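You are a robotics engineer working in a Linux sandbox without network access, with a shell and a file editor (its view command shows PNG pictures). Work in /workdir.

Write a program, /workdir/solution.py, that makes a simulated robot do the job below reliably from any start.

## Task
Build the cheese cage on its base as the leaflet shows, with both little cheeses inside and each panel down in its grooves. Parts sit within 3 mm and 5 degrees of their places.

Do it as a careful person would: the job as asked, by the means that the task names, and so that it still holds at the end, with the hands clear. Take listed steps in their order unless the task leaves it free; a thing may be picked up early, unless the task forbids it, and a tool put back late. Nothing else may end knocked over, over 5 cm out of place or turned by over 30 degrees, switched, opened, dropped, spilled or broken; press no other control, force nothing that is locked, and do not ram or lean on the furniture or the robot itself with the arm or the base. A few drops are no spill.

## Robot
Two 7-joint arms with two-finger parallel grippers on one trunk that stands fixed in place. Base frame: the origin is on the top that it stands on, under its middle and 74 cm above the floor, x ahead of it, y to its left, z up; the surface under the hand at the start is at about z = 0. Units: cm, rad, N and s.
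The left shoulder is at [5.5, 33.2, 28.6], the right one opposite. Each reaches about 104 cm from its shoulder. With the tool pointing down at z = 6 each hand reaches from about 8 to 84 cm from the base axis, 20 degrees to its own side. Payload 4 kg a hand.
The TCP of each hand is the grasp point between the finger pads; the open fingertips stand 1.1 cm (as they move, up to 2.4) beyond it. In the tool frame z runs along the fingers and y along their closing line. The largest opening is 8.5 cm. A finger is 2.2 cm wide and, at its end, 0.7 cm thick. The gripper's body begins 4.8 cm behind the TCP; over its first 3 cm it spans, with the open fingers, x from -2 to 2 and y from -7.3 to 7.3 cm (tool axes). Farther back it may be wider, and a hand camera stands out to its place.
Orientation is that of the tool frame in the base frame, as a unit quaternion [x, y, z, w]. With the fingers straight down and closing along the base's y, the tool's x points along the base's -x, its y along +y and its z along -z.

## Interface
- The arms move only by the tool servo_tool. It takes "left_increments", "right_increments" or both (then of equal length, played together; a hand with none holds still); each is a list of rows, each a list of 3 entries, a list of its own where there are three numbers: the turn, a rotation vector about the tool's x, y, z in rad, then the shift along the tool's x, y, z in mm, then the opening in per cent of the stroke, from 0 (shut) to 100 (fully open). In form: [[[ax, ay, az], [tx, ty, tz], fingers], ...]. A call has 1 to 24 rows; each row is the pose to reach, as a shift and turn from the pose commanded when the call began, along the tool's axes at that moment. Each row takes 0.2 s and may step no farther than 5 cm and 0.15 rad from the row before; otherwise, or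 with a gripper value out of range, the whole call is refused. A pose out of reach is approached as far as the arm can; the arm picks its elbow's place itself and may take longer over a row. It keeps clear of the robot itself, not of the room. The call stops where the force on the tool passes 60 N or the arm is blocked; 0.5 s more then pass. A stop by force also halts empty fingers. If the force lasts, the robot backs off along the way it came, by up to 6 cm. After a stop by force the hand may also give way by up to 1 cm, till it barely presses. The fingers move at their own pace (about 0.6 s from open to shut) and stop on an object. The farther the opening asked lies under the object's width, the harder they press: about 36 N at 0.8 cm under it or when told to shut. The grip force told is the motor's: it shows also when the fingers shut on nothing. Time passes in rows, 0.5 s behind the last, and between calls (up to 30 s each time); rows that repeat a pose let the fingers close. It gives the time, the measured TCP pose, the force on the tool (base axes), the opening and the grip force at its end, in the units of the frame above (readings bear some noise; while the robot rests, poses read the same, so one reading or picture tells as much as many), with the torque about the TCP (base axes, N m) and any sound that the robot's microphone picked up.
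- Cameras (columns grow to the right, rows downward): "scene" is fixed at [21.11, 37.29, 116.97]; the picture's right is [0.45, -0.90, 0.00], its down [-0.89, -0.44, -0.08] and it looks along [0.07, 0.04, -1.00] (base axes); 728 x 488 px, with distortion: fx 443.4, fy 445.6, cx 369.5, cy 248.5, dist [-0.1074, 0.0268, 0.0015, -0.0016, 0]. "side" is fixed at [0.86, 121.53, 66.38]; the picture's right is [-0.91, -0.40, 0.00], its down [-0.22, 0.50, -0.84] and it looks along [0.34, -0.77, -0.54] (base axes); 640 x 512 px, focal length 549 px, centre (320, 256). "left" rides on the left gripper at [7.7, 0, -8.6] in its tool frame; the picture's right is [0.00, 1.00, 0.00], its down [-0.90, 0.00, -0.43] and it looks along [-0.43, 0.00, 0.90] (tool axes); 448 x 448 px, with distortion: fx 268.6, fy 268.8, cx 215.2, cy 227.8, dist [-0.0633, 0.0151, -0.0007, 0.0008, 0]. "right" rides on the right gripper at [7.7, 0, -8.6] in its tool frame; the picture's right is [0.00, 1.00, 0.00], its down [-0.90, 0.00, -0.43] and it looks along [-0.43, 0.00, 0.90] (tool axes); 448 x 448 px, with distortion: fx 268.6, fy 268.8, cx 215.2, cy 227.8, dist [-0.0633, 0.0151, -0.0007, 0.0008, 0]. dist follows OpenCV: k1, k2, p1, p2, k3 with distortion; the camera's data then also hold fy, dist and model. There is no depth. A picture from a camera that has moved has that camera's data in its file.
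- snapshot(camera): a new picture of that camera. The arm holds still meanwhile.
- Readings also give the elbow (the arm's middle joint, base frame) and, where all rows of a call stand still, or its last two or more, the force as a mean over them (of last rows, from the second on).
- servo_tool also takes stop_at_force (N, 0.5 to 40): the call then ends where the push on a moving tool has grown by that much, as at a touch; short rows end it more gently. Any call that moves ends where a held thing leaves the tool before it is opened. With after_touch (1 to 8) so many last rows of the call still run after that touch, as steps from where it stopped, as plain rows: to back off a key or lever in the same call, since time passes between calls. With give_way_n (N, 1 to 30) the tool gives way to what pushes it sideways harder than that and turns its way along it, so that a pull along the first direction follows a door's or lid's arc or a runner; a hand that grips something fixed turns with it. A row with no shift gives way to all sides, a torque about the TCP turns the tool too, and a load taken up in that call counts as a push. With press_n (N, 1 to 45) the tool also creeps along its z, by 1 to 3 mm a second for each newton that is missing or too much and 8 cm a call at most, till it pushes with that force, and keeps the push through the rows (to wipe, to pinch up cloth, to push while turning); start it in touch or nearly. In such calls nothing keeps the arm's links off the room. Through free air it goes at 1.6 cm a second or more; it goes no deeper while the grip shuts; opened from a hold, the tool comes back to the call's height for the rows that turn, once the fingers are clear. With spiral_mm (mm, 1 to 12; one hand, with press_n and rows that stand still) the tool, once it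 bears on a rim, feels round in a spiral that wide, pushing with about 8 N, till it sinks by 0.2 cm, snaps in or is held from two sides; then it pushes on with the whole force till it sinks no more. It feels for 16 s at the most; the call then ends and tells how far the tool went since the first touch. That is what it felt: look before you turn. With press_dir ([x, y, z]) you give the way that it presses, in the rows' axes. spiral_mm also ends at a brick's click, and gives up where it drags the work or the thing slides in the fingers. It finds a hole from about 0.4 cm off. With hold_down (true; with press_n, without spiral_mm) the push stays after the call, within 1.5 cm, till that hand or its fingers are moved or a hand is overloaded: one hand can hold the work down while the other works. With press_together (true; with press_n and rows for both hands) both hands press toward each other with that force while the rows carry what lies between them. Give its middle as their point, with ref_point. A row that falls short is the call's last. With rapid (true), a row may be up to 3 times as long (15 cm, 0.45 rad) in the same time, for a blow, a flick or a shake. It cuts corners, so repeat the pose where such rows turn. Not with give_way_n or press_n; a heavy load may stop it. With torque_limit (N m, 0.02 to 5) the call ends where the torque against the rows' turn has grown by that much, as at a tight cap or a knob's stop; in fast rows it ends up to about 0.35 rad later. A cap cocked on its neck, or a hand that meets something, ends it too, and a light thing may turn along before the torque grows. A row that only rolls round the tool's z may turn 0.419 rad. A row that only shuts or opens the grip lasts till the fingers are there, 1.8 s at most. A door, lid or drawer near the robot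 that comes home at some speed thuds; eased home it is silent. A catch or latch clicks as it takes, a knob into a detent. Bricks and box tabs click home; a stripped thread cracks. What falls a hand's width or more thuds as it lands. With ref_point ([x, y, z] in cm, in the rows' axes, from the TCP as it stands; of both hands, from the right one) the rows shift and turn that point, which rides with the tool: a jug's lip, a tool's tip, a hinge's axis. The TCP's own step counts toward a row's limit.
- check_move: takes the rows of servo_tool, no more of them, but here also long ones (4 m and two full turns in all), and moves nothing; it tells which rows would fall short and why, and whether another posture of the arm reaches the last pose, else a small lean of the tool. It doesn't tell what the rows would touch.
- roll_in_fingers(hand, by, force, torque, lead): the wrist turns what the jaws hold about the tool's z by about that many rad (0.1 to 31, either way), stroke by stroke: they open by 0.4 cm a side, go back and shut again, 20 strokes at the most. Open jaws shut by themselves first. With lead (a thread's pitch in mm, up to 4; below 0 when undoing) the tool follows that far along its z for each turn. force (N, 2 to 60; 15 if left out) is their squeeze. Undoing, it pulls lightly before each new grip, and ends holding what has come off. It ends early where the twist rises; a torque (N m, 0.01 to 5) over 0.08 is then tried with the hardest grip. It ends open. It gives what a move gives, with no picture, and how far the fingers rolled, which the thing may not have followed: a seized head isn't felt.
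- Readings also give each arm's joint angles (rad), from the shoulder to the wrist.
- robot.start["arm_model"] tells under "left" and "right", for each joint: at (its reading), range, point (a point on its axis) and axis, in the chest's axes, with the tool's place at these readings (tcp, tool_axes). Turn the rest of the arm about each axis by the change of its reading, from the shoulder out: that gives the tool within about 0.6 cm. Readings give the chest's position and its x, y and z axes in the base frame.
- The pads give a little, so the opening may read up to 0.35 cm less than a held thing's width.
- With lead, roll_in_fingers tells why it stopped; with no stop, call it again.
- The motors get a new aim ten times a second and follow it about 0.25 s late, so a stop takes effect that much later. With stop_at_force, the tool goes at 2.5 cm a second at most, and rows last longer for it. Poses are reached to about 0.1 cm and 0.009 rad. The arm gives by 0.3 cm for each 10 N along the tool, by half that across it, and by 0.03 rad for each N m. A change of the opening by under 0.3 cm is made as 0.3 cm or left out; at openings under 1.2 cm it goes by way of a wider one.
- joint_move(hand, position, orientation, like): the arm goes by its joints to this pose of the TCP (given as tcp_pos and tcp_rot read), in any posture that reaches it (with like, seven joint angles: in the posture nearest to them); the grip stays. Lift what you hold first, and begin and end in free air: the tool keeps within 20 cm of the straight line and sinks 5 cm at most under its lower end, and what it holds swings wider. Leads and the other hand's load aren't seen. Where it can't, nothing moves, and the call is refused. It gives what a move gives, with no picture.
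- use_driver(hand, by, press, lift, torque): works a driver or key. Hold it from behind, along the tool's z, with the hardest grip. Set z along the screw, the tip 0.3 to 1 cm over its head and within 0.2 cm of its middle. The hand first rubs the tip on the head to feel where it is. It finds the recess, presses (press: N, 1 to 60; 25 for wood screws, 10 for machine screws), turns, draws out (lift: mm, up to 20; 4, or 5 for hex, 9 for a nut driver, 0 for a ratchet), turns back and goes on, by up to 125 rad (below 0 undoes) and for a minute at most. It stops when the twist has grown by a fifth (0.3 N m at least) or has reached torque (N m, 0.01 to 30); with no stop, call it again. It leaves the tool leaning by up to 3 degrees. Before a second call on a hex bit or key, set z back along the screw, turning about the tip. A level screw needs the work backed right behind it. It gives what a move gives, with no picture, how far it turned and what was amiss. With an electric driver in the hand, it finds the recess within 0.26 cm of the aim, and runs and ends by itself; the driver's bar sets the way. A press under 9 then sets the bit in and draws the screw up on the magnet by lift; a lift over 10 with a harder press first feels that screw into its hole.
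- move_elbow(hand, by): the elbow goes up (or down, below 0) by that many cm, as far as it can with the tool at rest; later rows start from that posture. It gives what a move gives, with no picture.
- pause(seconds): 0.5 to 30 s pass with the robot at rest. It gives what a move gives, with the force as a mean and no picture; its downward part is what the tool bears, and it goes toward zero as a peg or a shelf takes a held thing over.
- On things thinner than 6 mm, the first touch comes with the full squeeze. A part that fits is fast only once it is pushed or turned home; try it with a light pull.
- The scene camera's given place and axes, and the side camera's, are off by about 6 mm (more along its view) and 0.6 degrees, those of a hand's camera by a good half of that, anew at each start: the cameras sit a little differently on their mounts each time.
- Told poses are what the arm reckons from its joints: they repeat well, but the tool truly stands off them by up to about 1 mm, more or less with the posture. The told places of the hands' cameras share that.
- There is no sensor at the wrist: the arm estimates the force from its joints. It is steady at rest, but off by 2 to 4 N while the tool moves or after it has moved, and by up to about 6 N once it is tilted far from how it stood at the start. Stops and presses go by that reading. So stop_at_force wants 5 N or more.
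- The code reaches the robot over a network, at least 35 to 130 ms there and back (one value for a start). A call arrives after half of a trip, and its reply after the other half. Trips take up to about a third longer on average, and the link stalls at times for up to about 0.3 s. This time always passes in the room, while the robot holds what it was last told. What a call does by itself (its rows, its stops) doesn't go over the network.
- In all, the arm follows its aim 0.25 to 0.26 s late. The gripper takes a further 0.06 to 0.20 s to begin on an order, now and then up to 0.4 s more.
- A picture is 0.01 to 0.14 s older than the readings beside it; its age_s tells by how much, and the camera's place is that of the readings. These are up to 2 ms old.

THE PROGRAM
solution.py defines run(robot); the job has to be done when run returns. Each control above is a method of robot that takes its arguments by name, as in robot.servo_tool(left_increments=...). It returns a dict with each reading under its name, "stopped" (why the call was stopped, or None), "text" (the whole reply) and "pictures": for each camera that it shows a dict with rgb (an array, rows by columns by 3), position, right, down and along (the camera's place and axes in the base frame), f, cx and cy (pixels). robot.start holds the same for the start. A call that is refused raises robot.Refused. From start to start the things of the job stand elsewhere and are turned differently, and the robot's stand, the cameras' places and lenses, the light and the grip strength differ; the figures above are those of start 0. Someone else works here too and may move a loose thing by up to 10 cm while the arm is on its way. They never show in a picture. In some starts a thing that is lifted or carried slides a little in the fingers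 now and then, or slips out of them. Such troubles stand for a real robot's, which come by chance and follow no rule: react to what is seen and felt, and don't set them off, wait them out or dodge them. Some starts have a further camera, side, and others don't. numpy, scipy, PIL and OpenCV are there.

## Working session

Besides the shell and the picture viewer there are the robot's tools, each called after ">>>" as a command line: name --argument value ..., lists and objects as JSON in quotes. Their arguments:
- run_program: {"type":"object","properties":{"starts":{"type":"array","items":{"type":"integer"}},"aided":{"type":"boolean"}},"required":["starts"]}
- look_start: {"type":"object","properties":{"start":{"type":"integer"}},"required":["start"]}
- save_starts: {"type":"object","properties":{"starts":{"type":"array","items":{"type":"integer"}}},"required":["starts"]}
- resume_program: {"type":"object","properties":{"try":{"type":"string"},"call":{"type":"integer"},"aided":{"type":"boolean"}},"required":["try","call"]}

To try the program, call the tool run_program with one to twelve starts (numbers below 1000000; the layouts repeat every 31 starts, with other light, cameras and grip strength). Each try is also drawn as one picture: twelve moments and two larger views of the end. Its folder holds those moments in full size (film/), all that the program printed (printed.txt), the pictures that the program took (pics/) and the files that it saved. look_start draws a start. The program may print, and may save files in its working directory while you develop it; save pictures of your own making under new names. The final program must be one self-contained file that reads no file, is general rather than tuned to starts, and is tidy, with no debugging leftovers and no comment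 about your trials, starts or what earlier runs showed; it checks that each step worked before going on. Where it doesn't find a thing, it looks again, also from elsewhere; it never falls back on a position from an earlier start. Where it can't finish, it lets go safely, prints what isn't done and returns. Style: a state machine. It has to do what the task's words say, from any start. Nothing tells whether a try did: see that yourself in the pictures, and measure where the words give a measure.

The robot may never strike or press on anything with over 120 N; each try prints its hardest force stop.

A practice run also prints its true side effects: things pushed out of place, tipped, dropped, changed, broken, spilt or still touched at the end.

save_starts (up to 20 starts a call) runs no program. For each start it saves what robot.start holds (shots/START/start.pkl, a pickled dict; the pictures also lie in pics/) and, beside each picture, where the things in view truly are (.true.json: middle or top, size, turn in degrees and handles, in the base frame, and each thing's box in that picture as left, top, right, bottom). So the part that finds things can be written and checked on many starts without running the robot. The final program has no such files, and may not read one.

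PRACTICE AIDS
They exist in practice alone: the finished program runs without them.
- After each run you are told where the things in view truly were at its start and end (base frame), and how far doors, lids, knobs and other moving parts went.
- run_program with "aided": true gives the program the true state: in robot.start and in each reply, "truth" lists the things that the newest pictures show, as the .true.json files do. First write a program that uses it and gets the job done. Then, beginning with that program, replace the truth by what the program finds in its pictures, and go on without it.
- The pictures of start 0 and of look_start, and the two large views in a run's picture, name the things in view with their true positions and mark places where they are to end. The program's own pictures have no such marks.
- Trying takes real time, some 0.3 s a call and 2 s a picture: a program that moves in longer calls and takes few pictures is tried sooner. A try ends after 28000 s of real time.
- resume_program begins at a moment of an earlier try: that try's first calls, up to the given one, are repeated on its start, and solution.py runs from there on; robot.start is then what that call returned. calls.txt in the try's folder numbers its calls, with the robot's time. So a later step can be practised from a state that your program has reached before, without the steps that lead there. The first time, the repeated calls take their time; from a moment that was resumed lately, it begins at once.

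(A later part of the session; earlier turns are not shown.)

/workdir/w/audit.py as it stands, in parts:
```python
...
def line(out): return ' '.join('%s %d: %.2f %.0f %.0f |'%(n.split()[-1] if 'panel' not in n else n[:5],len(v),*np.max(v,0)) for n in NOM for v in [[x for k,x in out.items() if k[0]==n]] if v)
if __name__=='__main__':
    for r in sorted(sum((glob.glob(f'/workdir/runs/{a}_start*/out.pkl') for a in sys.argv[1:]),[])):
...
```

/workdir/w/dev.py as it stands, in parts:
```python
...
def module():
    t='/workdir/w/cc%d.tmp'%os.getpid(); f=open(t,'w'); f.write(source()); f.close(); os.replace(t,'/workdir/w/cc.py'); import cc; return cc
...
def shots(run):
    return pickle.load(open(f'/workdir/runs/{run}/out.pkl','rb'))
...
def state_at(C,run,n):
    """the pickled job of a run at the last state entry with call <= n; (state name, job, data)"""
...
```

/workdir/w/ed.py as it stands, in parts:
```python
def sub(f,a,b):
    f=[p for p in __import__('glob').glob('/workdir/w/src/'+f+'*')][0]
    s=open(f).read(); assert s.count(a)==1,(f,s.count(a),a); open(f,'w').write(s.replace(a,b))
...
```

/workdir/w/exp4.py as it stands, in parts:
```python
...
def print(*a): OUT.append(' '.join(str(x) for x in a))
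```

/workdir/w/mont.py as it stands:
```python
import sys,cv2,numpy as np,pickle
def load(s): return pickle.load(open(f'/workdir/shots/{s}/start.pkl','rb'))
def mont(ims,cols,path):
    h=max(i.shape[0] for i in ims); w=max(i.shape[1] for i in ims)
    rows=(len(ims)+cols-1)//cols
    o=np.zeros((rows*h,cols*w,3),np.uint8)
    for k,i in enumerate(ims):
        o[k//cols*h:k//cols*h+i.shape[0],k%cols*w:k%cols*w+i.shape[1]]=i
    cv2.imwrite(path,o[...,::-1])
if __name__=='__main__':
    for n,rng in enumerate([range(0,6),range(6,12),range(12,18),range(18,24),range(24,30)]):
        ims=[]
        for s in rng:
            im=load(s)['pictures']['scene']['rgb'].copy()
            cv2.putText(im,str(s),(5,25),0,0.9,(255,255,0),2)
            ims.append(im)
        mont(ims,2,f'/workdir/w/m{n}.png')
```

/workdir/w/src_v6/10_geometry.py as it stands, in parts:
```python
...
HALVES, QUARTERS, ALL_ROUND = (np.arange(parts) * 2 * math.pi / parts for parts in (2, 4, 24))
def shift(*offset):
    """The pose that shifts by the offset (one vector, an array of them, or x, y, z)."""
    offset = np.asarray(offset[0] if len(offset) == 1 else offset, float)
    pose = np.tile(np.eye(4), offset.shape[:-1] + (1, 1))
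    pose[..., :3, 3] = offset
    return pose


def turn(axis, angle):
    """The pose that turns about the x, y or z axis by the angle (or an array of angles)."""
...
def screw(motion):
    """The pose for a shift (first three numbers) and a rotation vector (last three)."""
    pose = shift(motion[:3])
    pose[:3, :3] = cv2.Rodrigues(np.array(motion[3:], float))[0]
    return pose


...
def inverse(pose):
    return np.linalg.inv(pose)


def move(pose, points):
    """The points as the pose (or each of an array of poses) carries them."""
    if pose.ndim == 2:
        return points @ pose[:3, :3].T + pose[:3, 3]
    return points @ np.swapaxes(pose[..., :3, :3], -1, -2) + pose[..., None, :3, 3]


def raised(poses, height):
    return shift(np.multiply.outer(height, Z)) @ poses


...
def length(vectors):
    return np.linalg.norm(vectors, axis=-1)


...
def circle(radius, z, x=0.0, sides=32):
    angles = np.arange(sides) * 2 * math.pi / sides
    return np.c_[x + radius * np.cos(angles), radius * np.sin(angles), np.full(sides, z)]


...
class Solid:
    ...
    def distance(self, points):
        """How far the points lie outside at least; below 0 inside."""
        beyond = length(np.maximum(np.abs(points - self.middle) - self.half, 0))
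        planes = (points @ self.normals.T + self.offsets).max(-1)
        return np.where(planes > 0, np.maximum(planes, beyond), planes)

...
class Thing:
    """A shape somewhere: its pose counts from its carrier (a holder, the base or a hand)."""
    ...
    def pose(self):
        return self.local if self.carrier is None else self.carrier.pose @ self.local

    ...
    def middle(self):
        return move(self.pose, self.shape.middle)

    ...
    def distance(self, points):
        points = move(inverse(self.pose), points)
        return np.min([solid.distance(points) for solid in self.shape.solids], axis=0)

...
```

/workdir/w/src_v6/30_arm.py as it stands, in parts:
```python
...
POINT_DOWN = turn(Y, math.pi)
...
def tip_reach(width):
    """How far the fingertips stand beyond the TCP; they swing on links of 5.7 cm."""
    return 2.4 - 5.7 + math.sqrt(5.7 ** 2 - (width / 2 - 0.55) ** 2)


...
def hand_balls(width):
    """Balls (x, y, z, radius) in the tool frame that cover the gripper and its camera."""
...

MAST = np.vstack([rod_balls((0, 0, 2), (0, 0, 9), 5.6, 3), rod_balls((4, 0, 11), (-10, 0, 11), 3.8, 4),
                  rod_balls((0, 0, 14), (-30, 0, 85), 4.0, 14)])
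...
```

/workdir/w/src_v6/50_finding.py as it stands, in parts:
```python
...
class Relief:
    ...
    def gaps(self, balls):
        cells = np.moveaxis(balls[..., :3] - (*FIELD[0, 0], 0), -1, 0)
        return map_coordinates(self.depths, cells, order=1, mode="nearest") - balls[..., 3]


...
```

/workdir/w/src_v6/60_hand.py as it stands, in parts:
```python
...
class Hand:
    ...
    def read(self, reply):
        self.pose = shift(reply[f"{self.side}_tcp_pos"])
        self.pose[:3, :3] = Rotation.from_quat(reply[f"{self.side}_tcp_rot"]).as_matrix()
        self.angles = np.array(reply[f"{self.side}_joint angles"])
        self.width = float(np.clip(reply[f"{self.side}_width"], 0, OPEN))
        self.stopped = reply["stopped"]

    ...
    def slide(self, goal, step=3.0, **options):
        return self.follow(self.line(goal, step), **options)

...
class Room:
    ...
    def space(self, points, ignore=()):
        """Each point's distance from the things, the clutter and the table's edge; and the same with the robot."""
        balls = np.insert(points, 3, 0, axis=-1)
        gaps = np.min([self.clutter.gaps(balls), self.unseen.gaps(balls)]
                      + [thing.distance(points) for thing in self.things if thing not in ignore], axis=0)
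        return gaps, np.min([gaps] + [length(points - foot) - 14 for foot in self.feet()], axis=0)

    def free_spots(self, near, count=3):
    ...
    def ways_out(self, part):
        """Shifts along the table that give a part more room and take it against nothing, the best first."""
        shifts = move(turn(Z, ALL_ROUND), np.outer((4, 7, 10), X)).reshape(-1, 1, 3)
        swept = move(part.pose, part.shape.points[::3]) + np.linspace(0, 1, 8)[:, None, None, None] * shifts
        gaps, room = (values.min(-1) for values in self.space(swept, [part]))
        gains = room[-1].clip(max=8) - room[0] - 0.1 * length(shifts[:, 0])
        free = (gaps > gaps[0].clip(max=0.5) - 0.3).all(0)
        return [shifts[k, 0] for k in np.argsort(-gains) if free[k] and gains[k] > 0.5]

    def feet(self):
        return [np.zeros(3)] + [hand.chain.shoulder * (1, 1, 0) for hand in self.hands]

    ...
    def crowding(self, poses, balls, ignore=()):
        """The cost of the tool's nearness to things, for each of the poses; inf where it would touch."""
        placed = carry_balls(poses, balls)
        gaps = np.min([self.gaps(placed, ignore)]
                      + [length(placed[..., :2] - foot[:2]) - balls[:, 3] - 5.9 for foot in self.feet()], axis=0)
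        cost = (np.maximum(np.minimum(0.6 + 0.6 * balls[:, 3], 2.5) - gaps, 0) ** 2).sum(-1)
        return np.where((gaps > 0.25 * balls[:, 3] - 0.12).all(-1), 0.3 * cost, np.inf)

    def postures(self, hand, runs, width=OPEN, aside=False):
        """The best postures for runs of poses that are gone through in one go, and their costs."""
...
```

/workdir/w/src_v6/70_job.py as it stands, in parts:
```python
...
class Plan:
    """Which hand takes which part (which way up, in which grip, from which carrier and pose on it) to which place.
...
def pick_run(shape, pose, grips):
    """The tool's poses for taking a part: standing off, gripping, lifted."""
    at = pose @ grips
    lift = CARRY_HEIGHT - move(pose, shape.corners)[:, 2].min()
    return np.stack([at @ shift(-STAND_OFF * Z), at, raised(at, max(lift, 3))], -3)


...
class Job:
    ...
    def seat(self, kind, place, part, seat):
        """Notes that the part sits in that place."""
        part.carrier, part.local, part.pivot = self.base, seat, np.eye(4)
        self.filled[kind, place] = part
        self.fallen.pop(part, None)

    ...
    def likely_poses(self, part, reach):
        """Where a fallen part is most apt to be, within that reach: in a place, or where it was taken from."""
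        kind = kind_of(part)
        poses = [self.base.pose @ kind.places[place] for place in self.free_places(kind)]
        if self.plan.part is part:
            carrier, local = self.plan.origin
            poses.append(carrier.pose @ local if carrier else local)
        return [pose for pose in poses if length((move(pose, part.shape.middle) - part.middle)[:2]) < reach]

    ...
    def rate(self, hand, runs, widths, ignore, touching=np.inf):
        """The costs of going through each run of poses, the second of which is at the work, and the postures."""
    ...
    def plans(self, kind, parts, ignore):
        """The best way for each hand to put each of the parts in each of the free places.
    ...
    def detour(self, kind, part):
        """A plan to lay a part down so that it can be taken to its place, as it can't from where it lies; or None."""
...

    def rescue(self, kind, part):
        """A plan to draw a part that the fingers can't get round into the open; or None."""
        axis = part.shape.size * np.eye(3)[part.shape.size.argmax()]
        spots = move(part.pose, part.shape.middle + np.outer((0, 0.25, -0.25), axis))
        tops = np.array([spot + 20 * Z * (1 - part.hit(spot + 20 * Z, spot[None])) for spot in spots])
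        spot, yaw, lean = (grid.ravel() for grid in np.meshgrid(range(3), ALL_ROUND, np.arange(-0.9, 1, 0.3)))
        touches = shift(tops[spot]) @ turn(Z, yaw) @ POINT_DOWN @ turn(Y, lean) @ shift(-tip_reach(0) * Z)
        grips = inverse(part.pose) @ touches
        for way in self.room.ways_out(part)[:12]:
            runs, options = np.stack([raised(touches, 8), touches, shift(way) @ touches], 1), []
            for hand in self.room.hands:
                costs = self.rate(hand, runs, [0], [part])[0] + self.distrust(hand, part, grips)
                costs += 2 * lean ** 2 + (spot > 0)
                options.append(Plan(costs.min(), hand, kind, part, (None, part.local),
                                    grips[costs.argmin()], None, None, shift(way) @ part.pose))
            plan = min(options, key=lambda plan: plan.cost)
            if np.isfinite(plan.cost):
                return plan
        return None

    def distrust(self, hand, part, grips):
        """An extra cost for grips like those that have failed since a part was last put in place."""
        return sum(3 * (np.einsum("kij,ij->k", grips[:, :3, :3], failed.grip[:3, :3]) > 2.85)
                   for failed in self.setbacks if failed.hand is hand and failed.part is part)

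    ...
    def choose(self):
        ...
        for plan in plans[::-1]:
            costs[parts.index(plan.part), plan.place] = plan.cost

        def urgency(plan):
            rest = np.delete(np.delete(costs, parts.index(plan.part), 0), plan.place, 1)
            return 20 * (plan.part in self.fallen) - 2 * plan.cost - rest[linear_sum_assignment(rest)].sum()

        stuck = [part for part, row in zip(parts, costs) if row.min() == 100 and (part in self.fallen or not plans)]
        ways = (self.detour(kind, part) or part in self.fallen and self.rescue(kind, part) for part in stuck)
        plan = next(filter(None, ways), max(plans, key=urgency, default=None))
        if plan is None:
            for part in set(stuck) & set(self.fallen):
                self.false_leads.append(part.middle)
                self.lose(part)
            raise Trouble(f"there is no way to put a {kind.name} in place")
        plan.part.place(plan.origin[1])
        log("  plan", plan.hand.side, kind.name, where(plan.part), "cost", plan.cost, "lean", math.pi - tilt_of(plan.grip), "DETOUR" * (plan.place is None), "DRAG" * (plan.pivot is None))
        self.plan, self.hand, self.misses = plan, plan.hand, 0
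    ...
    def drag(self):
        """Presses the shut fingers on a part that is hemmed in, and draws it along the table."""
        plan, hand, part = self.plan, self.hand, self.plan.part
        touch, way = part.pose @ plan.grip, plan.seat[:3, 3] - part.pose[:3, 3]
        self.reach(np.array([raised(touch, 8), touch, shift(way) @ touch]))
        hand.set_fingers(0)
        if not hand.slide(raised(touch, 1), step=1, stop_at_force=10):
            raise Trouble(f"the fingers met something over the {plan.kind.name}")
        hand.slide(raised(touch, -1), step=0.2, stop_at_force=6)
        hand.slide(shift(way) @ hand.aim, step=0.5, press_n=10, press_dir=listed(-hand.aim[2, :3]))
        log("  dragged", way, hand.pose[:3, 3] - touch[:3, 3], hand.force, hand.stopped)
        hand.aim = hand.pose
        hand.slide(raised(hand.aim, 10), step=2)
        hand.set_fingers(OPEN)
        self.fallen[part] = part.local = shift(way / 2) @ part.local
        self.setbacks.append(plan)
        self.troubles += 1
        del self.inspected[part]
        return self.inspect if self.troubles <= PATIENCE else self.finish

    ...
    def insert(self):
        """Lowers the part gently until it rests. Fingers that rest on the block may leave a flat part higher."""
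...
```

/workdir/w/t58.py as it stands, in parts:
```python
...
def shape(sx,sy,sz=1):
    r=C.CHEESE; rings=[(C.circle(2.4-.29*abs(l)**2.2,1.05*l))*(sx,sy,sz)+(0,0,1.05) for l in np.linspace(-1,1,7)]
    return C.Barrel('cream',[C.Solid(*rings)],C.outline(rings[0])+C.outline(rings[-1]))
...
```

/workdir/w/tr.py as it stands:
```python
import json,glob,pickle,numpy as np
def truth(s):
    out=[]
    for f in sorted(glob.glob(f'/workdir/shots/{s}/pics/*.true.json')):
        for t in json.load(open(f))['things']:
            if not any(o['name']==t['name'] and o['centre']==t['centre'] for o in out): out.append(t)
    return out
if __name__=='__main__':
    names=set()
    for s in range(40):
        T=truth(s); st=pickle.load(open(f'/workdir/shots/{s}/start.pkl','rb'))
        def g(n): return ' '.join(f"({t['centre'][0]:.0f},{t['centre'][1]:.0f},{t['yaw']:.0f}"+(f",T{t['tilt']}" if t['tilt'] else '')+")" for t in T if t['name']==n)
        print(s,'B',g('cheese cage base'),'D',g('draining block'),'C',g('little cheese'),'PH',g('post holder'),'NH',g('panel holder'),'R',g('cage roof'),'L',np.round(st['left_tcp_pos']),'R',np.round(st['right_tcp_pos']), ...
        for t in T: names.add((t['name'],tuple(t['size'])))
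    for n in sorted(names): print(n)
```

```bash
cd /workdir/w; nproc; free -g | head -2; ls -d ../runs/*/out.pkl | awk -F/ '{print $3}' | awk -F_start '{print $2%31, $0}' | sort -n | awk '{a[$1]=a[$1]" "$2} END{for(k in a) print k":"a[k]}' | sort -n | cut -c1-170; cat ../runs/042_start304/log.txt | head -40
```

```text
2
               total        used        free      shared  buff/cache   available
Mem:               3           0           3           0           0           3
0: 010_start93 012_start124 013_start124 014_start124 015_start124 026_start155 027_start155 034_start217 039_start248
1: 010_start94 013_start125 015_start125 026_start156 034_start218
2: 008_start2 008_start33 013_start126 026_start157 027_start157 035_start219 040_start250
3: 026_start158 035_start220 037_start220
4: 011_start97 012_start128 013_start128 015_start128 027_start159 035_start221 039_start252 040_start283
5: 011_start98 016_start129 027_start160 035_start222 040_start253
6: 011_start99 016_start130 035_start223
7: 011_start100 016_start131 035_start224 039_start255
8: 016_start132 035_start225
9: 025_start133 035_start226
10: 016_start134 035_start227 039_start258
11: 025_start135 035_start228 040_start259
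12: 011_start105 016_start136
13: 025_start137 039_start261
14: 016_start138
15: 029_start201
16: 016_start140 029_start202 039_start264
17: 017_start141 025_start141 030_start203
18: 017_start142 025_start142 030_start204 031_start204 032_start204
19: 011_start112 017_start143 025_start143 030_start205 033_start205
20: 017_start144 030_start206 039_start268
21: 017_start145 025_start145 030_start207
22: 017_start146 025_start146 030_start208 040_start270
23: 017_start147 030_start209
24: 011_start117 017_start148 025_start148 030_start210
25: 017_start149 025_start149 034_start211 039_start273 042_start304
26: 017_start150 034_start212
27: 011_start120 026_start151 027_start151 034_start213
28: 011_start121 026_start152 027_start152 034_start214 040_start276
29: 026_start153 027_start153 034_start215
30: 011_start123 026_start154 027_start154 034_start216 042_start309
[survey]  call 0
  seat left 0.95
  seat right 0.99
  find roof 0.85+0.82 [19.87 15.16  2.65] 29 t0
  find draining block 0.86+0.74 [16.96 -4.28  0.9 ] 1 t0
  find base 0.87+0.96 0.65+0.45 0.62+0.60 [ 43.23 -10.62   1.29] 101 t0
  find post holder 0.85+0.83 0.85+0.68 [ 19.9  -14.54   1.19] 10 t0
  find panel holder 0.86+0.83 0.86+0.41 0.86+0.66 0.86+0.41 [ 65.46 -16.9    1.09] 73 t0
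  find cheese 0.93+0.88 0.82+0.69 [63.41  3.54  1.05] 0 t0
  find cheese 0.82+0.69 [ 93.12 -17.51   1.05] 0 t0
[choose]  call 37
  plan right draining block [16.96 -4.28  0.9 ] 1 t0 cost 1.06 lean 0.15  
[gauge] draining block call 38
  viewpoint 0.31
  gauged (0.92 237)
[choose] draining block call 42
  plan right draining block [16.96 -4.28  0.9 ] 1 t0 cost 0.29 lean 0.15  
[approach] draining block call 43
  sight (0.92 252)
  at [17.09 -4.11  0.9 ] 1 t0 off 0.22
[grasp] draining block call 46
  sight (0.95 356)
  at [17.1  -4.12  0.9 ] 1 t0 off 0.02
  shut 5.81 [-0.6 -0.2  3. ] None
[lift] draining block call 51
  lifted 5.81 [ 0.1  0.1 -1.4] None
  options 1.69
  held 5.81 [-0.01  0.02 -0.01  0.  ] slid 0.05
[carry] draining block call 54
[align] draining block call 56
  options 1.48
  held 5.81 [-0.    0.01  0.    0.  ] slid 0.05
  base (0.91 283) [-0.08 -0.1  -0.  ]
[engage] draining block call 58
[insert] draining block call 60
  down [ 0.01 -0.06  0.04] [ 2.1 -1.1  0.9] True 5.81
[release] draining block call 61
[gauge] draining block call 64
  viewpoint 0.04
  gauged (0.95 542)
```

View /workdir/runs/041_start304/film.png

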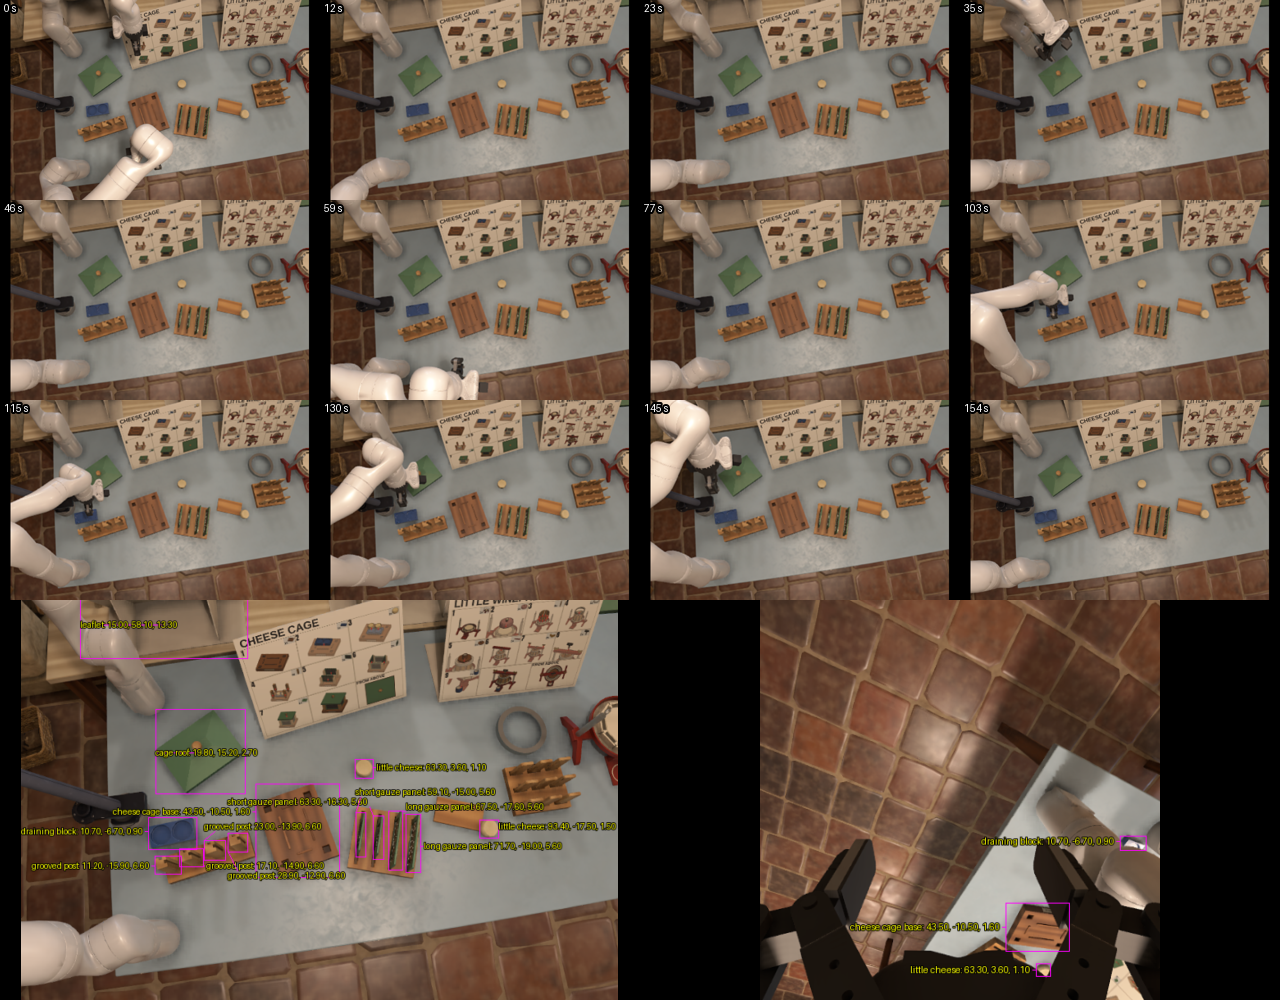

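```bash
cd /workdir/w; grep -l dragged ../runs/*/log.txt; grep -h -A14 "DRAG" ../runs/*/log.txt | cut -c1-150 | head -70; cat t62.py | head -40
```

```text
../runs/032_start204/log.txt
../runs/033_start205/log.txt
../runs/034_start212/log.txt
  plan left draining block [29.85 43.48  0.91] -16 t0 cost 0.19 lean 0.30 DETOUR DRAG
[drag] draining block call 128
  dragged [2.59 9.66 0.  ] [ 2.64  9.52 -0.01] [ 1.  -4.4  9.2] None
[inspect] draining block call 136
  viewpoint 1.43
   ?? call 138 draining block [31.8, 52.1, 0.9] -8.0 0 err [ 0.66  3.79 -0.01] 
  viewpoint 1.59
  viewpoint 2.88
  best (0.21 348) (0.19 337) (0.15 560) (0.15 561)
  best (0.92 682) (0.92 682) (0.92 682) (0.92 682) (0.92 682) (0.92 682)
  near hunt 0.33 0.92
  lies [31.75 52.06  0.92] 172 t0
[choose] draining block call 142
  plan left draining block [31.75 52.06  0.92] 172 t0 cost 0.74 lean 0.45  
[gauge] draining block call 142
--
  plan right post [11.86 30.96  1.32] 19 t90 cost 1.23 lean 1.32 DETOUR DRAG
[drag] post call 463
   !! call 470 servo_tool stopped in row 6 (right hand): the arm was blocked (hand on the robot'
  dragged [ 1.04 -3.86  0.  ] [ 0.92 -3.44  0.61] [-1.   6.1  9.5] None
[inspect] post call 473
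  viewpoint 1.41
   ?? call 476 grooved post [12.9, 27.0, 1.3] -3.0 90 err [ 0.52 -2.02 -0.02] 
  viewpoint 2.66
  viewpoint 4.78
  best (0.35 401) (0.37 488) (0.31 382) (0.35 554) (0.32 479) (0.37 643)
  best (0.86 618) (0.86 618) (0.86 618) (0.78 681) (0.78 681) (0.77 681)
  near hunt 0.47 0.86
  lies [12.85 27.1   1.22] -8 t90
[choose] post call 484
  plan right post [12.85 27.1   1.22] -8 t90 cost 1.60 lean 1.59 DETOUR DRAG
[drag] post call 485
  dragged [ -0. -10.   0.] [ 0.01 -9.67  0.43] [-1.   3.   9.5] None
[inspect] post call 493
  viewpoint 1.59
   ?? call 496 grooved post [12.9, 17.2, 1.3] -3.0 90 err [ 0.05 -4.9   0.08] 
  viewpoint 2.11
  viewpoint 4.93
  best (0.19 380) (0.23 442) (0.19 416) (0.20 435) (0.17 420) (0.22 501)
  best (0.90 844) (0.90 844) (0.90 844) (0.87 637) (0.87 637) (0.87 637)
  near hunt 0.31 0.90
  lies [12.85 17.33  1.21] 163 t90
[choose] post call 501
  plan left post [12.85 17.33  1.21] 163 t90 cost 8.39 lean 1.35 DETOUR 
[approach] post call 505
--
  plan left draining block [33.67 49.78  0.97] 8 t0 cost 0.01 lean 0.01 DETOUR DRAG
[drag] draining block call 98
  dragged [-1.81  6.76  0.  ] [-1.64  6.58 -0.02] [ 1.  -3.   9.7] None
[inspect] draining block call 106
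  viewpoint 1.53
   ?? call 109 draining block [32.2, 55.5, 0.9] -173.0 0 err [-0.56  2.34 -0.07] 
  viewpoint 2.02
  viewpoint 1.88
  best (0.43 415) (0.43 415) (0.30 742) (0.30 742)
  best (0.91 680) (0.91 680) (0.91 680) (0.91 680) (0.91 680) (0.91 680)
  near hunt 0.55 0.91
  lies [32.22 55.51  0.94] 7 t0
[choose] draining block call 114
  plan left draining block [32.22 55.51  0.94] 7 t0 cost 1.34 lean 0.30  
[gauge] draining block call 115
import chz
from chz import *
d=shots('039_start252'); s=[s for s in d['shots'] if s['state']=='gauge' and s['n']>95][0]
v,T=vw(s); base=next(t for t in T if t.shape is C.BASE); me=min([t for t in T if t.kind=='little cheese'],key=lambda t:np.linalg.norm(t.middle-base.middle)); blk=next(t for t in T if t.shape is C.BLOCK)
th=tr(s,'little cheese',me.middle); print(th, me.middle, base.middle, tr(s,'cheese cage base',base.middle))
true=C.Thing('t',C.CHEESE,C.shift(np.subtract(th['centre'],me.middle))@me.pose)
mont([crop(v,[],T,me.middle,half=60,z=6),crop(v,[me,true,blk],[t for t in T if t is not me],me.middle,half=60,z=6)],2,'a.png')
```

```bash
cd /workdir/w; cat > sweep.py <<'EOF'
"""offline: shift a loose part by up to 10 cm and see which kind of plan there is"""
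from dev import *
import time, collections
C=module(); C.log=lambda *a:None
which=sys.argv[1]; N=int(sys.argv[2]); half=int(sys.argv[3])
runs={}
for p in sorted(glob.glob('/workdir/runs/*/out.pkl')):
    r=p.split('/')[-2]
    if r[:3] in ('025','026','027','029','030','034','035','039','040','042'): runs[int(r.split('start')[1])%31]=r
kind=next(k for k in C.KINDS if k.name==which)
rng=np.random.default_rng(1); tot=collections.Counter()
for lay,r in sorted(runs.items()):
    if lay%2!=half: continue
    d=shots(r); ns=[n for n,(name,_) in sorted(d['states'].items()) if name=='choose']; del d
    if not ns: continue
    try: name,job,d=state_at(C,r,ns[0])
    except Exception as e: print(lay,r,'ERR',e); continue
    del d
    parts=[t for t in job.things if t.shape is kind.shape and t.carrier is None]
    out=[]; t0=time.time()
    for i in range(N):
        part=parts[i%len(parts)]; was=part.local
        for _ in range(200):
            a=rng.uniform(0,2*math.pi); s=rng.uniform(4,10)*np.array([math.cos(a),math.sin(a),0])
            pts=C.move(C.shift(s)@was,part.shape.points[::2]); pts=pts[pts[:,2]>0.3]
            g=min(t.distance(pts).min() for t in job.things if t is not part)
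            mid=C.move(C.shift(s)@was,part.shape.middle)
            if g>0.5 and min(C.length(pts[:,:2]-f[:2]).min() for f in job.room.feet())>6 and job.room.clutter.gaps(np.insert(pts,3,0,axis=-1)).min()>-0.3 and job.room.unseen.gaps(np.insert(pts,3,0,axis=-1)).min()>-1 and min(t.distance(mid[None])[0] for t in job.things if t is not part)>0: break
        else: continue
        part.local=C.shift(s)@was
        best=min((p.cost for p in job.plans(kind,[part],[part])),default=None)
        if best is not None: how='ok' if best<10 else 'dear'
        elif job.detour(kind,part): how='detour'
        elif job.rescue(kind,part): how='drag'
        else: how='NONE'
        tot[how]+=1
        if how!='ok': out.append(f'{how}{part.middle[:2].round(1)}')
        part.local=was
    print(lay,r,'%.0fs'%(time.time()-t0),*out,flush=True)
print(tot)
EOF
(timeout 550 python3 sweep.py "draining block" 16 0 > o1.txt 2>&1 &  timeout 550 python3 sweep.py "draining block" 16 1 > o2.txt 2>&1; wait); cat o1.txt o2.txt
```

```text
0 039_start248 3s drag[27.4 67.7]
2 040_start250 4s drag[23.9  1.5]
4 040_start283 2s
6 035_start223 3s drag[42.7 61.5]
8 035_start225 1s
10 039_start258 4s drag[14.   1.6] drag[14.6  1.7]
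16 039_start264 1s
18 030_start204 1s
20 039_start268 2s
22 040_start270 4s drag[18.3 -6.2] drag[14.7  6.3]
24 030_start210 1s
26 034_start212 1s
28 040_start276 1s
30 042_start309 3s drag[ 12.7 -10. ]
Counter({'ok': 216, 'drag': 8})
1 034_start218 3s drag[21.6 -6.5]
3 035_start220 1s
5 040_start253 4s drag[ 43.5 -10.4] drag[ 41.1 -12.1]
7 039_start255 7s drag[15.8  2.6] drag[17.1  3.8] drag[ 8.9 -7.8] drag[10.7 -6.9] NONE[19.8  4.5]
9 035_start226 1s
11 040_start259 2s
13 039_start261 11s drag[14.5 39.3] NONE[16.2 50. ] NONE[15.4 51.3] drag[20.4 34.1] drag[10.1 42.8] drag[15.6 51.9] drag[11.5 42. ]
15 029_start201 1s
17 030_start203 1s
19 030_start205 6s drag[35.7 54.1] drag[30.4 65.5] drag[31.2 67. ]
21 030_start207 3s drag[36.5 72.9]
23 030_start209 2s
25 042_start304 9s drag[11.5 -7.3] drag[23.1 -5.1] drag[21.5 -6.3] drag[22.9 -5.9] drag[21.3 -5.5] drag[14.5 -0.3]
27 034_start213 2s
29 034_start215 8s drag[19.7 44.2] drag[19.8 55.6] drag[18.5 40.2] drag[20.3 45.8] drag[16.7 37. ]
Counter({'ok': 210, 'drag': 27, 'NONE': 3})
```

```bash
cd /workdir/w; (timeout 280 python3 sweep.py cheese 16 0 > o1.txt 2>&1 &  timeout 280 python3 sweep.py cheese 16 1 > o2.txt 2>&1; wait); cat o1.txt o2.txt; (timeout 280 python3 sweep.py roof 10 0 > o1.txt 2>&1 &  timeout 280 python3 sweep.py roof 10 1 > o2.txt 2>&1; wait); cat o1.txt o2.txt
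```

```text
0 039_start248 24s
2 040_start250 22s
4 040_start283 31s drag[ 77.5 -11.8] drag[80.5 -1.8] dear[77.3  4. ] drag[79.2 -0.1] NONE[78.3 -9. ]
6 035_start223 23s dear[9.2 1.1]
8 035_start225 26s
10 039_start258 19s
16 039_start264 22s drag[10.9 39.6]
18 030_start204 24s
20 039_start268 21s
22 040_start270 19s
24 030_start210 22s
1 034_start218 22s
3 035_start220 23s drag[12.2 26.9]
5 040_start253 20s
7 039_start255 22s
9 035_start226 26s
11 040_start259 19s
13 039_start261 23s
15 029_start201 22s
17 030_start203 27s NONE[78.8 -1. ] drag[81.4 -2.5]
19 030_start205 22s
21 030_start207 24s
0 039_start248 2s
2 040_start250 3s
4 040_start283 3s
6 035_start223 3s
8 035_start225 3s
10 039_start258 4s
16 039_start264 3s
18 030_start204 3s
20 039_start268 3s
22 040_start270 4s
24 030_start210 3s
26 034_start212 3s
28 040_start276 3s
30 042_start309 3s
Counter({'ok': 140})
1 034_start218 3s
3 035_start220 3s
5 040_start253 3s
7 039_start255 4s
9 035_start226 3s
11 040_start259 4s
13 039_start261 3s
15 029_start201 3s
17 030_start203 3s
19 030_start205 3s
21 030_start207 3s
23 030_start209 4s
25 042_start304 3s
27 034_start213 3s
29 034_start215 3s
Counter({'ok': 150})
```

```bash
cd /workdir/w; cat > t63.py <<'EOF'
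from dev import *
C=module(); C.log=lambda *a:None
def plot(job,part,half=28,z=9,extra=()):
    c=part.middle; S=int(2*half*z); im=np.full((S,S,3),255,np.uint8)
    px=lambda p:np.round(np.c_[(p[...,0]-c[0]+half)*z,(c[1]+half-p[...,1])*z]).astype(np.int32)
    g=np.stack(np.meshgrid(c[0]-half+np.arange(S//3)*3/z,c[1]+half-np.arange(S//3)*3/z),-1); b=np.concatenate([g,np.zeros(g.shape[:2]+(2,))],-1); b[...,2]=.5
    for R,col in ((job.room.unseen,(215,215,215)),(job.room.clutter,(255,200,200))):
        m=cv2.resize((R.gaps(b)<0).astype(np.uint8),(S,S),interpolation=0)>0; im[m]=col
    for t in list(job.things)+list(extra):
        h=cv2.convexHull(px(C.move(t.pose,t.shape.corners))); cv2.polylines(im,[h],True,(0,0,255) if t is part else (255,0,0) if t in extra else (0,0,0),1)
        cv2.putText(im,'%.0f'%C.move(t.pose,t.shape.corners)[:,2].max(),tuple(int(v) for v in px(t.middle[None])[0]),0,.35,(0,120,0))
    for f in job.room.feet(): cv2.circle(im,tuple(int(v) for v in px(f[None])[0]),int(5.9*z),(200,0,200),1)
    return im
CASES=[('039_start255','draining block',(19.8,4.5)),('039_start261','draining block',(16.2,50)),('040_start283','cheese',(78.3,-9)),('030_start203','cheese',(78.8,-1)),('042_start304','draining block',(10.7,-6.7)),('042_start304','draining block',(23.1,-5.1))]
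def case(r,which,xy):
    d=shots(r); n=[n for n,(name,_) in sorted(d['states'].items()) if name=='choose'][0]; del d
    name,job,d=state_at(C,r,n); kind=next(k for k in C.KINDS if k.name==which)
    part=min([t for t in job.things if t.shape is kind.shape],key=lambda t:np.linalg.norm(t.middle[:2]-xy)); part.local=C.shift(*(np.array(xy)-part.middle[:2]),0)@part.local
    return job,kind,part
if __name__=='__main__':
    ims=[]
    for c in CASES:
        job,kind,part=case(*c); w=job.room.ways_out(part); p=job.rescue(kind,part)
        print(c,len(w),np.array(w[:3]).tolist(),p and (p.seat[:3,3]-part.pose[:3,3]))
        ims.append(plot(job,part,z=7,extra=[C.Thing('',part.shape,p.seat)] if p else []))
    mont(ims,3,'a.png')
EOF
python3 t63.py
```

```text
('039_start255', 'draining block', (19.8, 4.5)) 0 [] None
('039_start261', 'draining block', (16.2, 50)) 0 [] None
('040_start283', 'cheese', (78.3, -9)) 14 [[2.588190451025203, -9.659258262890685, 0.0], [3.500000000000001, -6.06217782649107, 0.0], [-1.8369701987210296e-15, -10.0, 0.0]] None
('030_start203', 'cheese', (78.8, -1)) 23 [[7.0710678118654755, 7.071067811865475, 0.0], [6.062177826491071, 3.4999999999999996, 0.0], [4.949747468305833, 4.949747468305832, 0.0]] None
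('042_start304', 'draining block', (10.7, -6.7)) 14 [[9.659258262890683, 2.5881904510252074, 0.0], [10.0, 0.0, 0.0], [8.660254037844387, 4.999999999999999, 0.0]] [9.66 2.59 0.  ]
('042_start304', 'draining block', (23.1, -5.1)) 2 [[1.035276180410083, 3.8637033051562732, 0.0], [2.4492935982947064e-16, 4.0, 0.0]] [1.04 3.86 0.  ]
```

View /workdir/w/a.png

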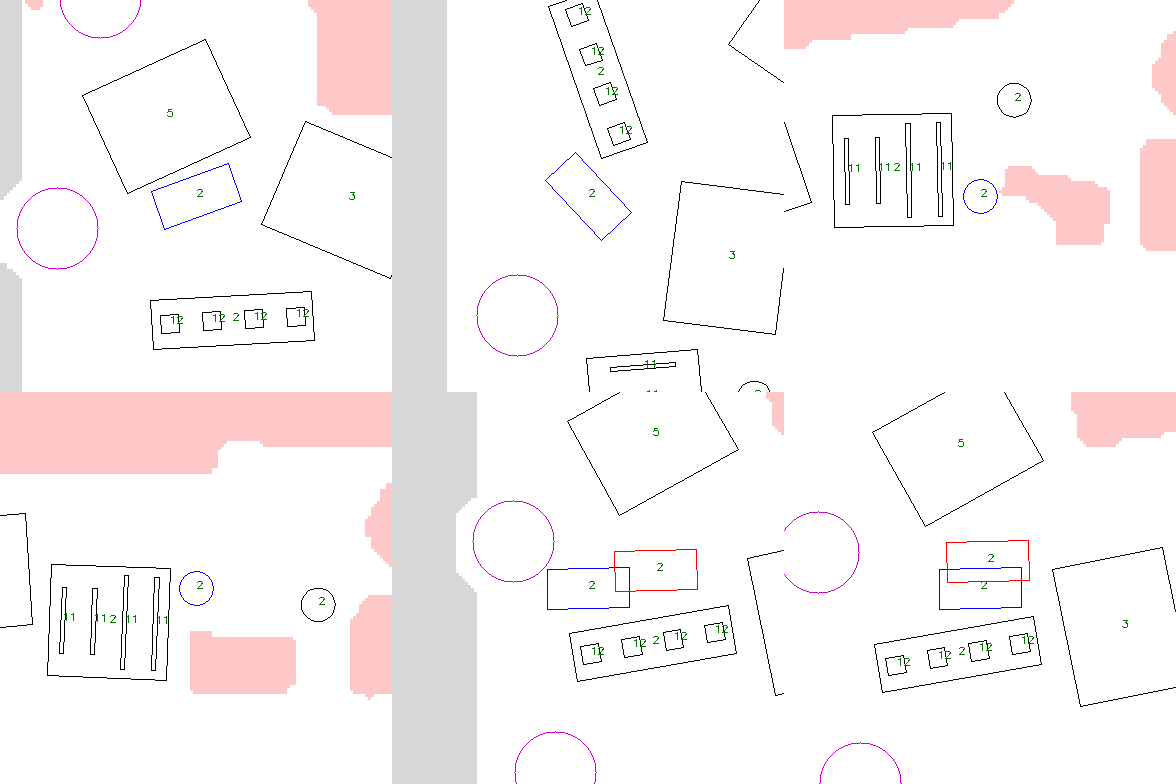

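```bash
cd /workdir/w; cat > t64.py <<'EOF'
from t63 import *
for c in CASES[2:4]:
    job,kind,part=case(*c)
    for hand in job.room.hands:
        print(c,hand.side,hand.chain.shoulder,hand.chain.hand,hand.chain.upper,hand.chain.fore)
        runs=C.pick_run(kind.shape,part.pose,kind.grips)
        cr=np.max([job.room.crowding(runs[:,1],C.hand_balls(w),[part]) for w in kind.taking],0)
        ok=np.isfinite(cr); print(' crowd ok',ok.sum(),len(ok))
        for sel in ([1],[0,1],[1,2]):
            a,s=job.room.postures(hand,runs[:,sel],aside=True); print('  reach',sel,np.isfinite(s).sum(),'both',(np.isfinite(s)&ok).sum())
        spot=part.middle+[0,0,1.05]
        yaw,lean=(g.ravel() for g in np.meshgrid(C.ALL_ROUND,np.arange(-1.2,1.25,.15)))
        for tilt in (0,.3,.6,.9):
          for sg in ((1,-1) if tilt else (1,)):
            t=C.shift(spot)@C.turn(C.Z,yaw)@C.POINT_DOWN@C.turn(C.Y,lean)@C.turn(C.X,sg*tilt)@C.shift(-C.tip_reach(0)*C.Z)
            cr=job.room.crowding(t,C.hand_balls(0),[part]); a,s=job.room.postures(hand,t[:,None],0,aside=True); b=np.isfinite(cr+s)
            print('  touch tilt',sg*tilt,np.isfinite(cr).sum(),np.isfinite(s).sum(),b.sum(),(cr+s).min())
EOF
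python3 t64.py
```

```text
('040_start283', 'cheese', (78.3, -9)) left [ 5.99 33.01 28.56] 30.9500062606634 [ 0.    1.18 42.08] [ 0.   -1.29 31.44]
 crowd ok 98 408
  reach [1] 44 both 0
  reach [0, 1] 44 both 0
  reach [1, 2] 32 both 0
  touch tilt 0 141 48 0 inf
  touch tilt 0.3 160 66 0 inf
  touch tilt -0.3 166 67 0 inf
  touch tilt 0.6 165 78 0 inf
  touch tilt -0.6 175 78 0 inf
  touch tilt 0.9 133 40 0 inf
  touch tilt -0.9 146 40 0 inf
('040_start283', 'cheese', (78.3, -9)) right [  5.99 -32.99  28.56] 30.95005511239536 [ 0.   -1.18 42.08] [ 0.    1.29 31.44]
 crowd ok 98 408
  reach [1] 106 both 0
  reach [0, 1] 106 both 0
  reach [1, 2] 88 both 0
  touch tilt 0 141 110 7 0.38431081518120325
  touch tilt 0.3 160 129 11 0.030167595587011528
  touch tilt -0.3 166 129 10 0.018843425964712845
  touch tilt 0.6 165 118 16 0.0017920732191586456
  touch tilt -0.6 175 117 12 0.1511262374377517
  touch tilt 0.9 133 76 17 0.01864708338986641
  touch tilt -0.9 146 76 10 0.018647083389866276
('030_start203', 'cheese', (78.8, -1)) left [ 6.   32.98 28.57] 30.950189630364946 [ 0.    1.18 42.08] [ 0.   -1.29 31.44]
 crowd ok 95 408
  reach [1] 78 both 0
  reach [0, 1] 78 both 0
  reach [1, 2] 64 both 0
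  touch tilt 0 157 80 6 22.43831520017846
  touch tilt 0.3 174 105 12 1.487735442782131
  touch tilt -0.3 169 105 13 1.473714349492203
  touch tilt 0.6 180 109 17 7.627310423420495
  touch tilt -0.6 175 109 23 5.047417060780316
  touch tilt 0.9 155 78 15 43.063842010560755
  touch tilt -0.9 147 78 23 27.03559514681709
('030_start203', 'cheese', (78.8, -1)) right [  6.   -33.02  28.57] 30.950128093312713 [ 0.   -1.18 42.08] [ 0.    1.3  31.44]
 crowd ok 95 408
  reach [1] 66 both 0
  reach [0, 1] 66 both 0
  reach [1, 2] 52 both 0
  touch tilt 0 157 74 0 inf
  touch tilt 0.3 174 102 1 2.7747049958175793
  touch tilt -0.3 169 102 0 inf
  touch tilt 0.6 180 96 0 inf
  touch tilt -0.6 175 96 0 inf
  touch tilt 0.9 155 46 0 inf
  touch tilt -0.9 147 46 0 inf
```

```bash
cd /workdir/w; cat ed.py; cat > e4.py <<'EOF'
from ed import *
sub('60_hand','''        """Each point's distance from the things, the clutter and the table's edge; and the same with the robot."""
        balls = np.insert(points, 3, 0, axis=-1)
        gaps = np.min([self.clutter.gaps(balls), self.unseen.gaps(balls)]
                      + [thing.distance(points) for thing in self.things if thing not in ignore], axis=0)
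        return gaps, np.min([gaps] + [length(points - foot) - 14 for foot in self.feet()], axis=0)
''','''        """Each point's distance from all that stands about and the table's edge; and its room for a hand."""
        balls = np.insert(points, 3, 0, axis=-1)
        feet = np.min([length(points - foot) for foot in self.feet()], axis=0)
        gaps = np.min([self.clutter.gaps(balls), self.unseen.gaps(balls), feet - FOOT_RADIUS]
                      + [thing.distance(points) for thing in self.things if thing not in ignore], axis=0)
        return gaps, np.minimum(gaps, feet - 14)
''')
sub('60_hand','''        """Shifts along the table that give a part more room and take it against nothing, the best first."""
        shifts = move(turn(Z, ALL_ROUND), np.outer((4, 7, 10), X)).reshape(-1, 1, 3)
''','''        """Shifts along the table that take a part against nothing, and the room that each of them gains."""
        shifts = move(turn(Z, ALL_ROUND), np.outer((3, 6, 10), X)).reshape(-1, 1, 3)
''')
sub('60_hand','''        return [shifts[k, 0] for k in np.argsort(-gains) if free[k] and gains[k] > 0.5]
''','''        return shifts[free, 0], gains[free]
''')
sub('60_hand','''                      + [length(placed[..., :2] - foot[:2]) - balls[:, 3] - 5.9 for foot in self.feet()], axis=0)
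''','''                      + [length(placed[..., :2] - foot[:2]) - balls[:, 3] - FOOT_RADIUS for foot in self.feet()], axis=0)
''')
sub('30_arm','''MAST = np.vstack(''','''FOOT_RADIUS = 5.9
MAST = np.vstack(''')
sub('70_job','''    def rescue(self, kind, part):
        """A plan to draw a part that the fingers can't get round into the open; or None."""
''','''    def taking_cost(self, kind, part, pose):
        """The least cost of taking the part from that pose."""
        runs = pick_run(kind.shape, pose, (kind.ends[:, None] @ kind.grips).reshape(-1, 4, 4))
        return min(self.rate(hand, runs, kind.taking, [part])[0].min() for hand in self.room.hands)

    def rescue(self, kind, part):
        """A plan to draw a part that the fingers can't get round to where they can, or into the open; or None."""
''')
sub('70_job','''        spot, yaw, lean = (grid.ravel() for grid in np.meshgrid(range(3), ALL_ROUND, np.arange(-0.9, 1, 0.3)))
        touches = shift(tops[spot]) @ turn(Z, yaw) @ POINT_DOWN @ turn(Y, lean) @ shift(-tip_reach(0) * Z)
        grips = inverse(part.pose) @ touches
        for way in self.room.ways_out(part)[:12]:
            runs, options = np.stack([raised(touches, 8), touches, shift(way) @ touches], 1), []
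            for hand in self.room.hands:
                costs = self.rate(hand, runs, [0], [part])[0] + self.distrust(hand, part, grips)
                costs += 2 * lean ** 2 + (spot > 0)
                options.append(Plan(costs.min(), hand, kind, part, (None, part.local),
                                    grips[costs.argmin()], None, None, shift(way) @ part.pose))
            plan = min(options, key=lambda plan: plan.cost)
            if np.isfinite(plan.cost):
                return plan
        return None
''','''        spot, yaw, lean, cant = (grid.ravel() for grid in
                                 np.meshgrid(range(3), ALL_ROUND, np.arange(-0.9, 1, 0.3), (0, 0.45, -0.45)))
        touches = shift(tops[spot]) @ turn(Z, yaw) @ POINT_DOWN @ turn(Y, lean) @ turn(X, cant)
        touches = touches @ shift(-tip_reach(0) * Z)
        grips, effort = inverse(part.pose) @ touches, 2 * lean ** 2 + 4 * cant ** 2 + (spot > 0)
        ways, gains = self.room.ways_out(part)
        merits = 0.3 * gains + [max(15 - self.taking_cost(kind, part, shift(way) @ part.pose), 0) for way in ways]
        best = None
        for k in np.argsort(-merits):
            if merits[k] < 0.15 or best and -merits[k] > best.cost - 1:
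                break
            for hand in self.room.hands:
                runs = np.stack([raised(touches, 8), touches, shift(ways[k]) @ touches], 1)
                costs = self.rate(hand, runs, [0], [part])[0] + self.distrust(hand, part, grips) + effort - merits[k]
                if costs.min() < (best.cost if best else np.inf):
                    best = Plan(costs.min(), hand, kind, part, (None, part.local),
                                grips[costs.argmin()], None, None, shift(ways[k]) @ part.pose)
        return best
''')
sub('70_job','''        ways = (self.detour(kind, part) or part in self.fallen and self.rescue(kind, part) for part in stuck)
''','''        for part in stuck:
            if part.carrier is None and part not in self.fallen:
                self.fallen[part] = part.local
                self.inspected.pop(part, None)
                return self.inspect
        ways = (self.detour(kind, part) or part in self.fallen and self.rescue(kind, part) for part in stuck)
''')
sub('70_job','''        if self.plan.part is part:
            carrier, local''','''        if self.plan and self.plan.part is part:
            carrier, local''')
sub('70_job','''        if not hand.slide(raised(touch, 1), step=1, stop_at_force=10):''','''        if not hand.slide(raised(touch, 1.5), step=1, stop_at_force=10):''')
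EOF
python3 e4.py; cat > t63b.py <<'EOF'
from t63 import *
import time
ims=[]
for c in CASES:
    job,kind,part=case(*c); t=time.time(); p=job.rescue(kind,part); t=time.time()-t
    if p:
        th=C.Thing('',part.shape,p.seat); tool=part.pose@p.grip
        print(c,'%.0fs'%t,p.hand.side,p.seat[:3,3]-part.pose[:3,3],round(p.cost,1),tool[:3,2],'then',min((q.cost for q in job.plans(kind,[th],[part])),default=None))
    else: print(c,t,None)
    ims.append(plot(job,part,z=7,extra=[th] if p else []))
mont(ims,3,'a.png')
EOF
python3 t63b.py
```

```text
def sub(f,a,b):
    f=[p for p in __import__('glob').glob('/workdir/w/src/'+f+'*')][0]
    s=open(f).read(); assert s.count(a)==1,(f,s.count(a),a); open(f,'w').write(s.replace(a,b))
def cut(f,start,end,new):
    """replace from start up to (not including) end"""
    f=[p for p in __import__('glob').glob('/workdir/w/src/'+f+'*')][0]
    s=open(f).read(); assert s.count(start)==1,(f,s.count(start),start); i=s.index(start); j=s.index(end,i+1) if end else len(s); open(f,'w').write(s[:i]+new+s[j:])
('039_start255', 'draining block', (19.8, 4.5)) 4s right [3. 0. 0.] -15.1 [-0.  0. -1.] then None
('039_start261', 'draining block', (16.2, 50)) 5s left [-7.07  7.07  0.  ] -13.8 [ 0.24 -0.45 -0.86] then 1.2431790560261493
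('040_start283', 'cheese', (78.3, -9)) 16s right [ 2.59 -9.66  0.  ] -14.6 [ 0.11  0.42 -0.9 ] then 1.0729830440864663
('030_start203', 'cheese', (78.8, -1)) 28s left [4.24 4.24 0.  ] -12.3 [ 0.22 -0.38 -0.9 ] then 2.0233969509568075
('042_start304', 'draining block', (10.7, -6.7)) 3s left [9.66 2.59 0.  ] -16.2 [-0.42 -0.11 -0.9 ] then 1.116384095170673
('042_start304', 'draining block', (23.1, -5.1)) 4s left [0.78 2.9  0.  ] -15.5 [-0. -0. -1.] then None
```

```bash
cd /workdir/w; python3 - <<'EOF'
s=open('sweep.py').read()
a=s.index("        best=min("); b=s.index("        tot[how]")
s=s[:a]+'''        how=''; at=part.middle[:2].round(1)
        for _ in range(4):
            best=min((p.cost for p in job.plans(kind,[part],[part])),default=None)
            if best is not None: how+='ok' if best<10 else 'dear'; break
            if job.detour(kind,part): how+='detour'; break
            p=job.rescue(kind,part)
            if not p: how+='NONE'; break
            how+='drag+'; part.local=C.screw(np.r_[rng.normal(0,.3,2),0,0,0,0])@p.seat@C.turn(C.Z,rng.normal(0,.12))
'''+s[b:].replace("{part.middle[:2].round(1)}","{at}")
open('sweep.py','w').write(s)
EOF
(timeout 570 python3 sweep.py "draining block" 40 0 > o1.txt 2>&1 &  timeout 570 python3 sweep.py "draining block" 40 1 > o2.txt 2>&1; wait); cat o1.txt o2.txt | sed 's/drag+ok\[[^]]*\]/d/g'
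```

```text
0 039_start248 11s d d
2 040_start250 8s d
4 040_start283 4s
6 035_start223 26s d d d d d
8 035_start225 6s d
10 039_start258 30s d d d d d d d
16 039_start264 3s
18 030_start204 7s d
20 039_start268 3s
22 040_start270 42s d d d d d d d d d
24 030_start210 7s d
26 034_start212 8s d
28 040_start276 6s d
30 042_start309 15s d d d
Counter({'ok': 528, 'drag+ok': 32})
1 034_start218 10s d d
3 035_start220 6s d
5 040_start253 24s d d d d d
7 039_start255 49s d d d d d d d d d d d d
9 035_start226 3s
11 040_start259 7s d
13 039_start261 59s d d d d d d d d d d d d d
15 029_start201 15s d d d
17 030_start203 6s d
19 030_start205 25s d d d d d
21 030_start207 3s
23 030_start209 25s d d d d d
25 042_start304 23s d d d d d
27 034_start213 8s d
29 034_start215 54s d d d d dear[15.5 37.8] d d d d d d d d d
Counter({'ok': 532, 'drag+ok': 67, 'dear': 1})
```

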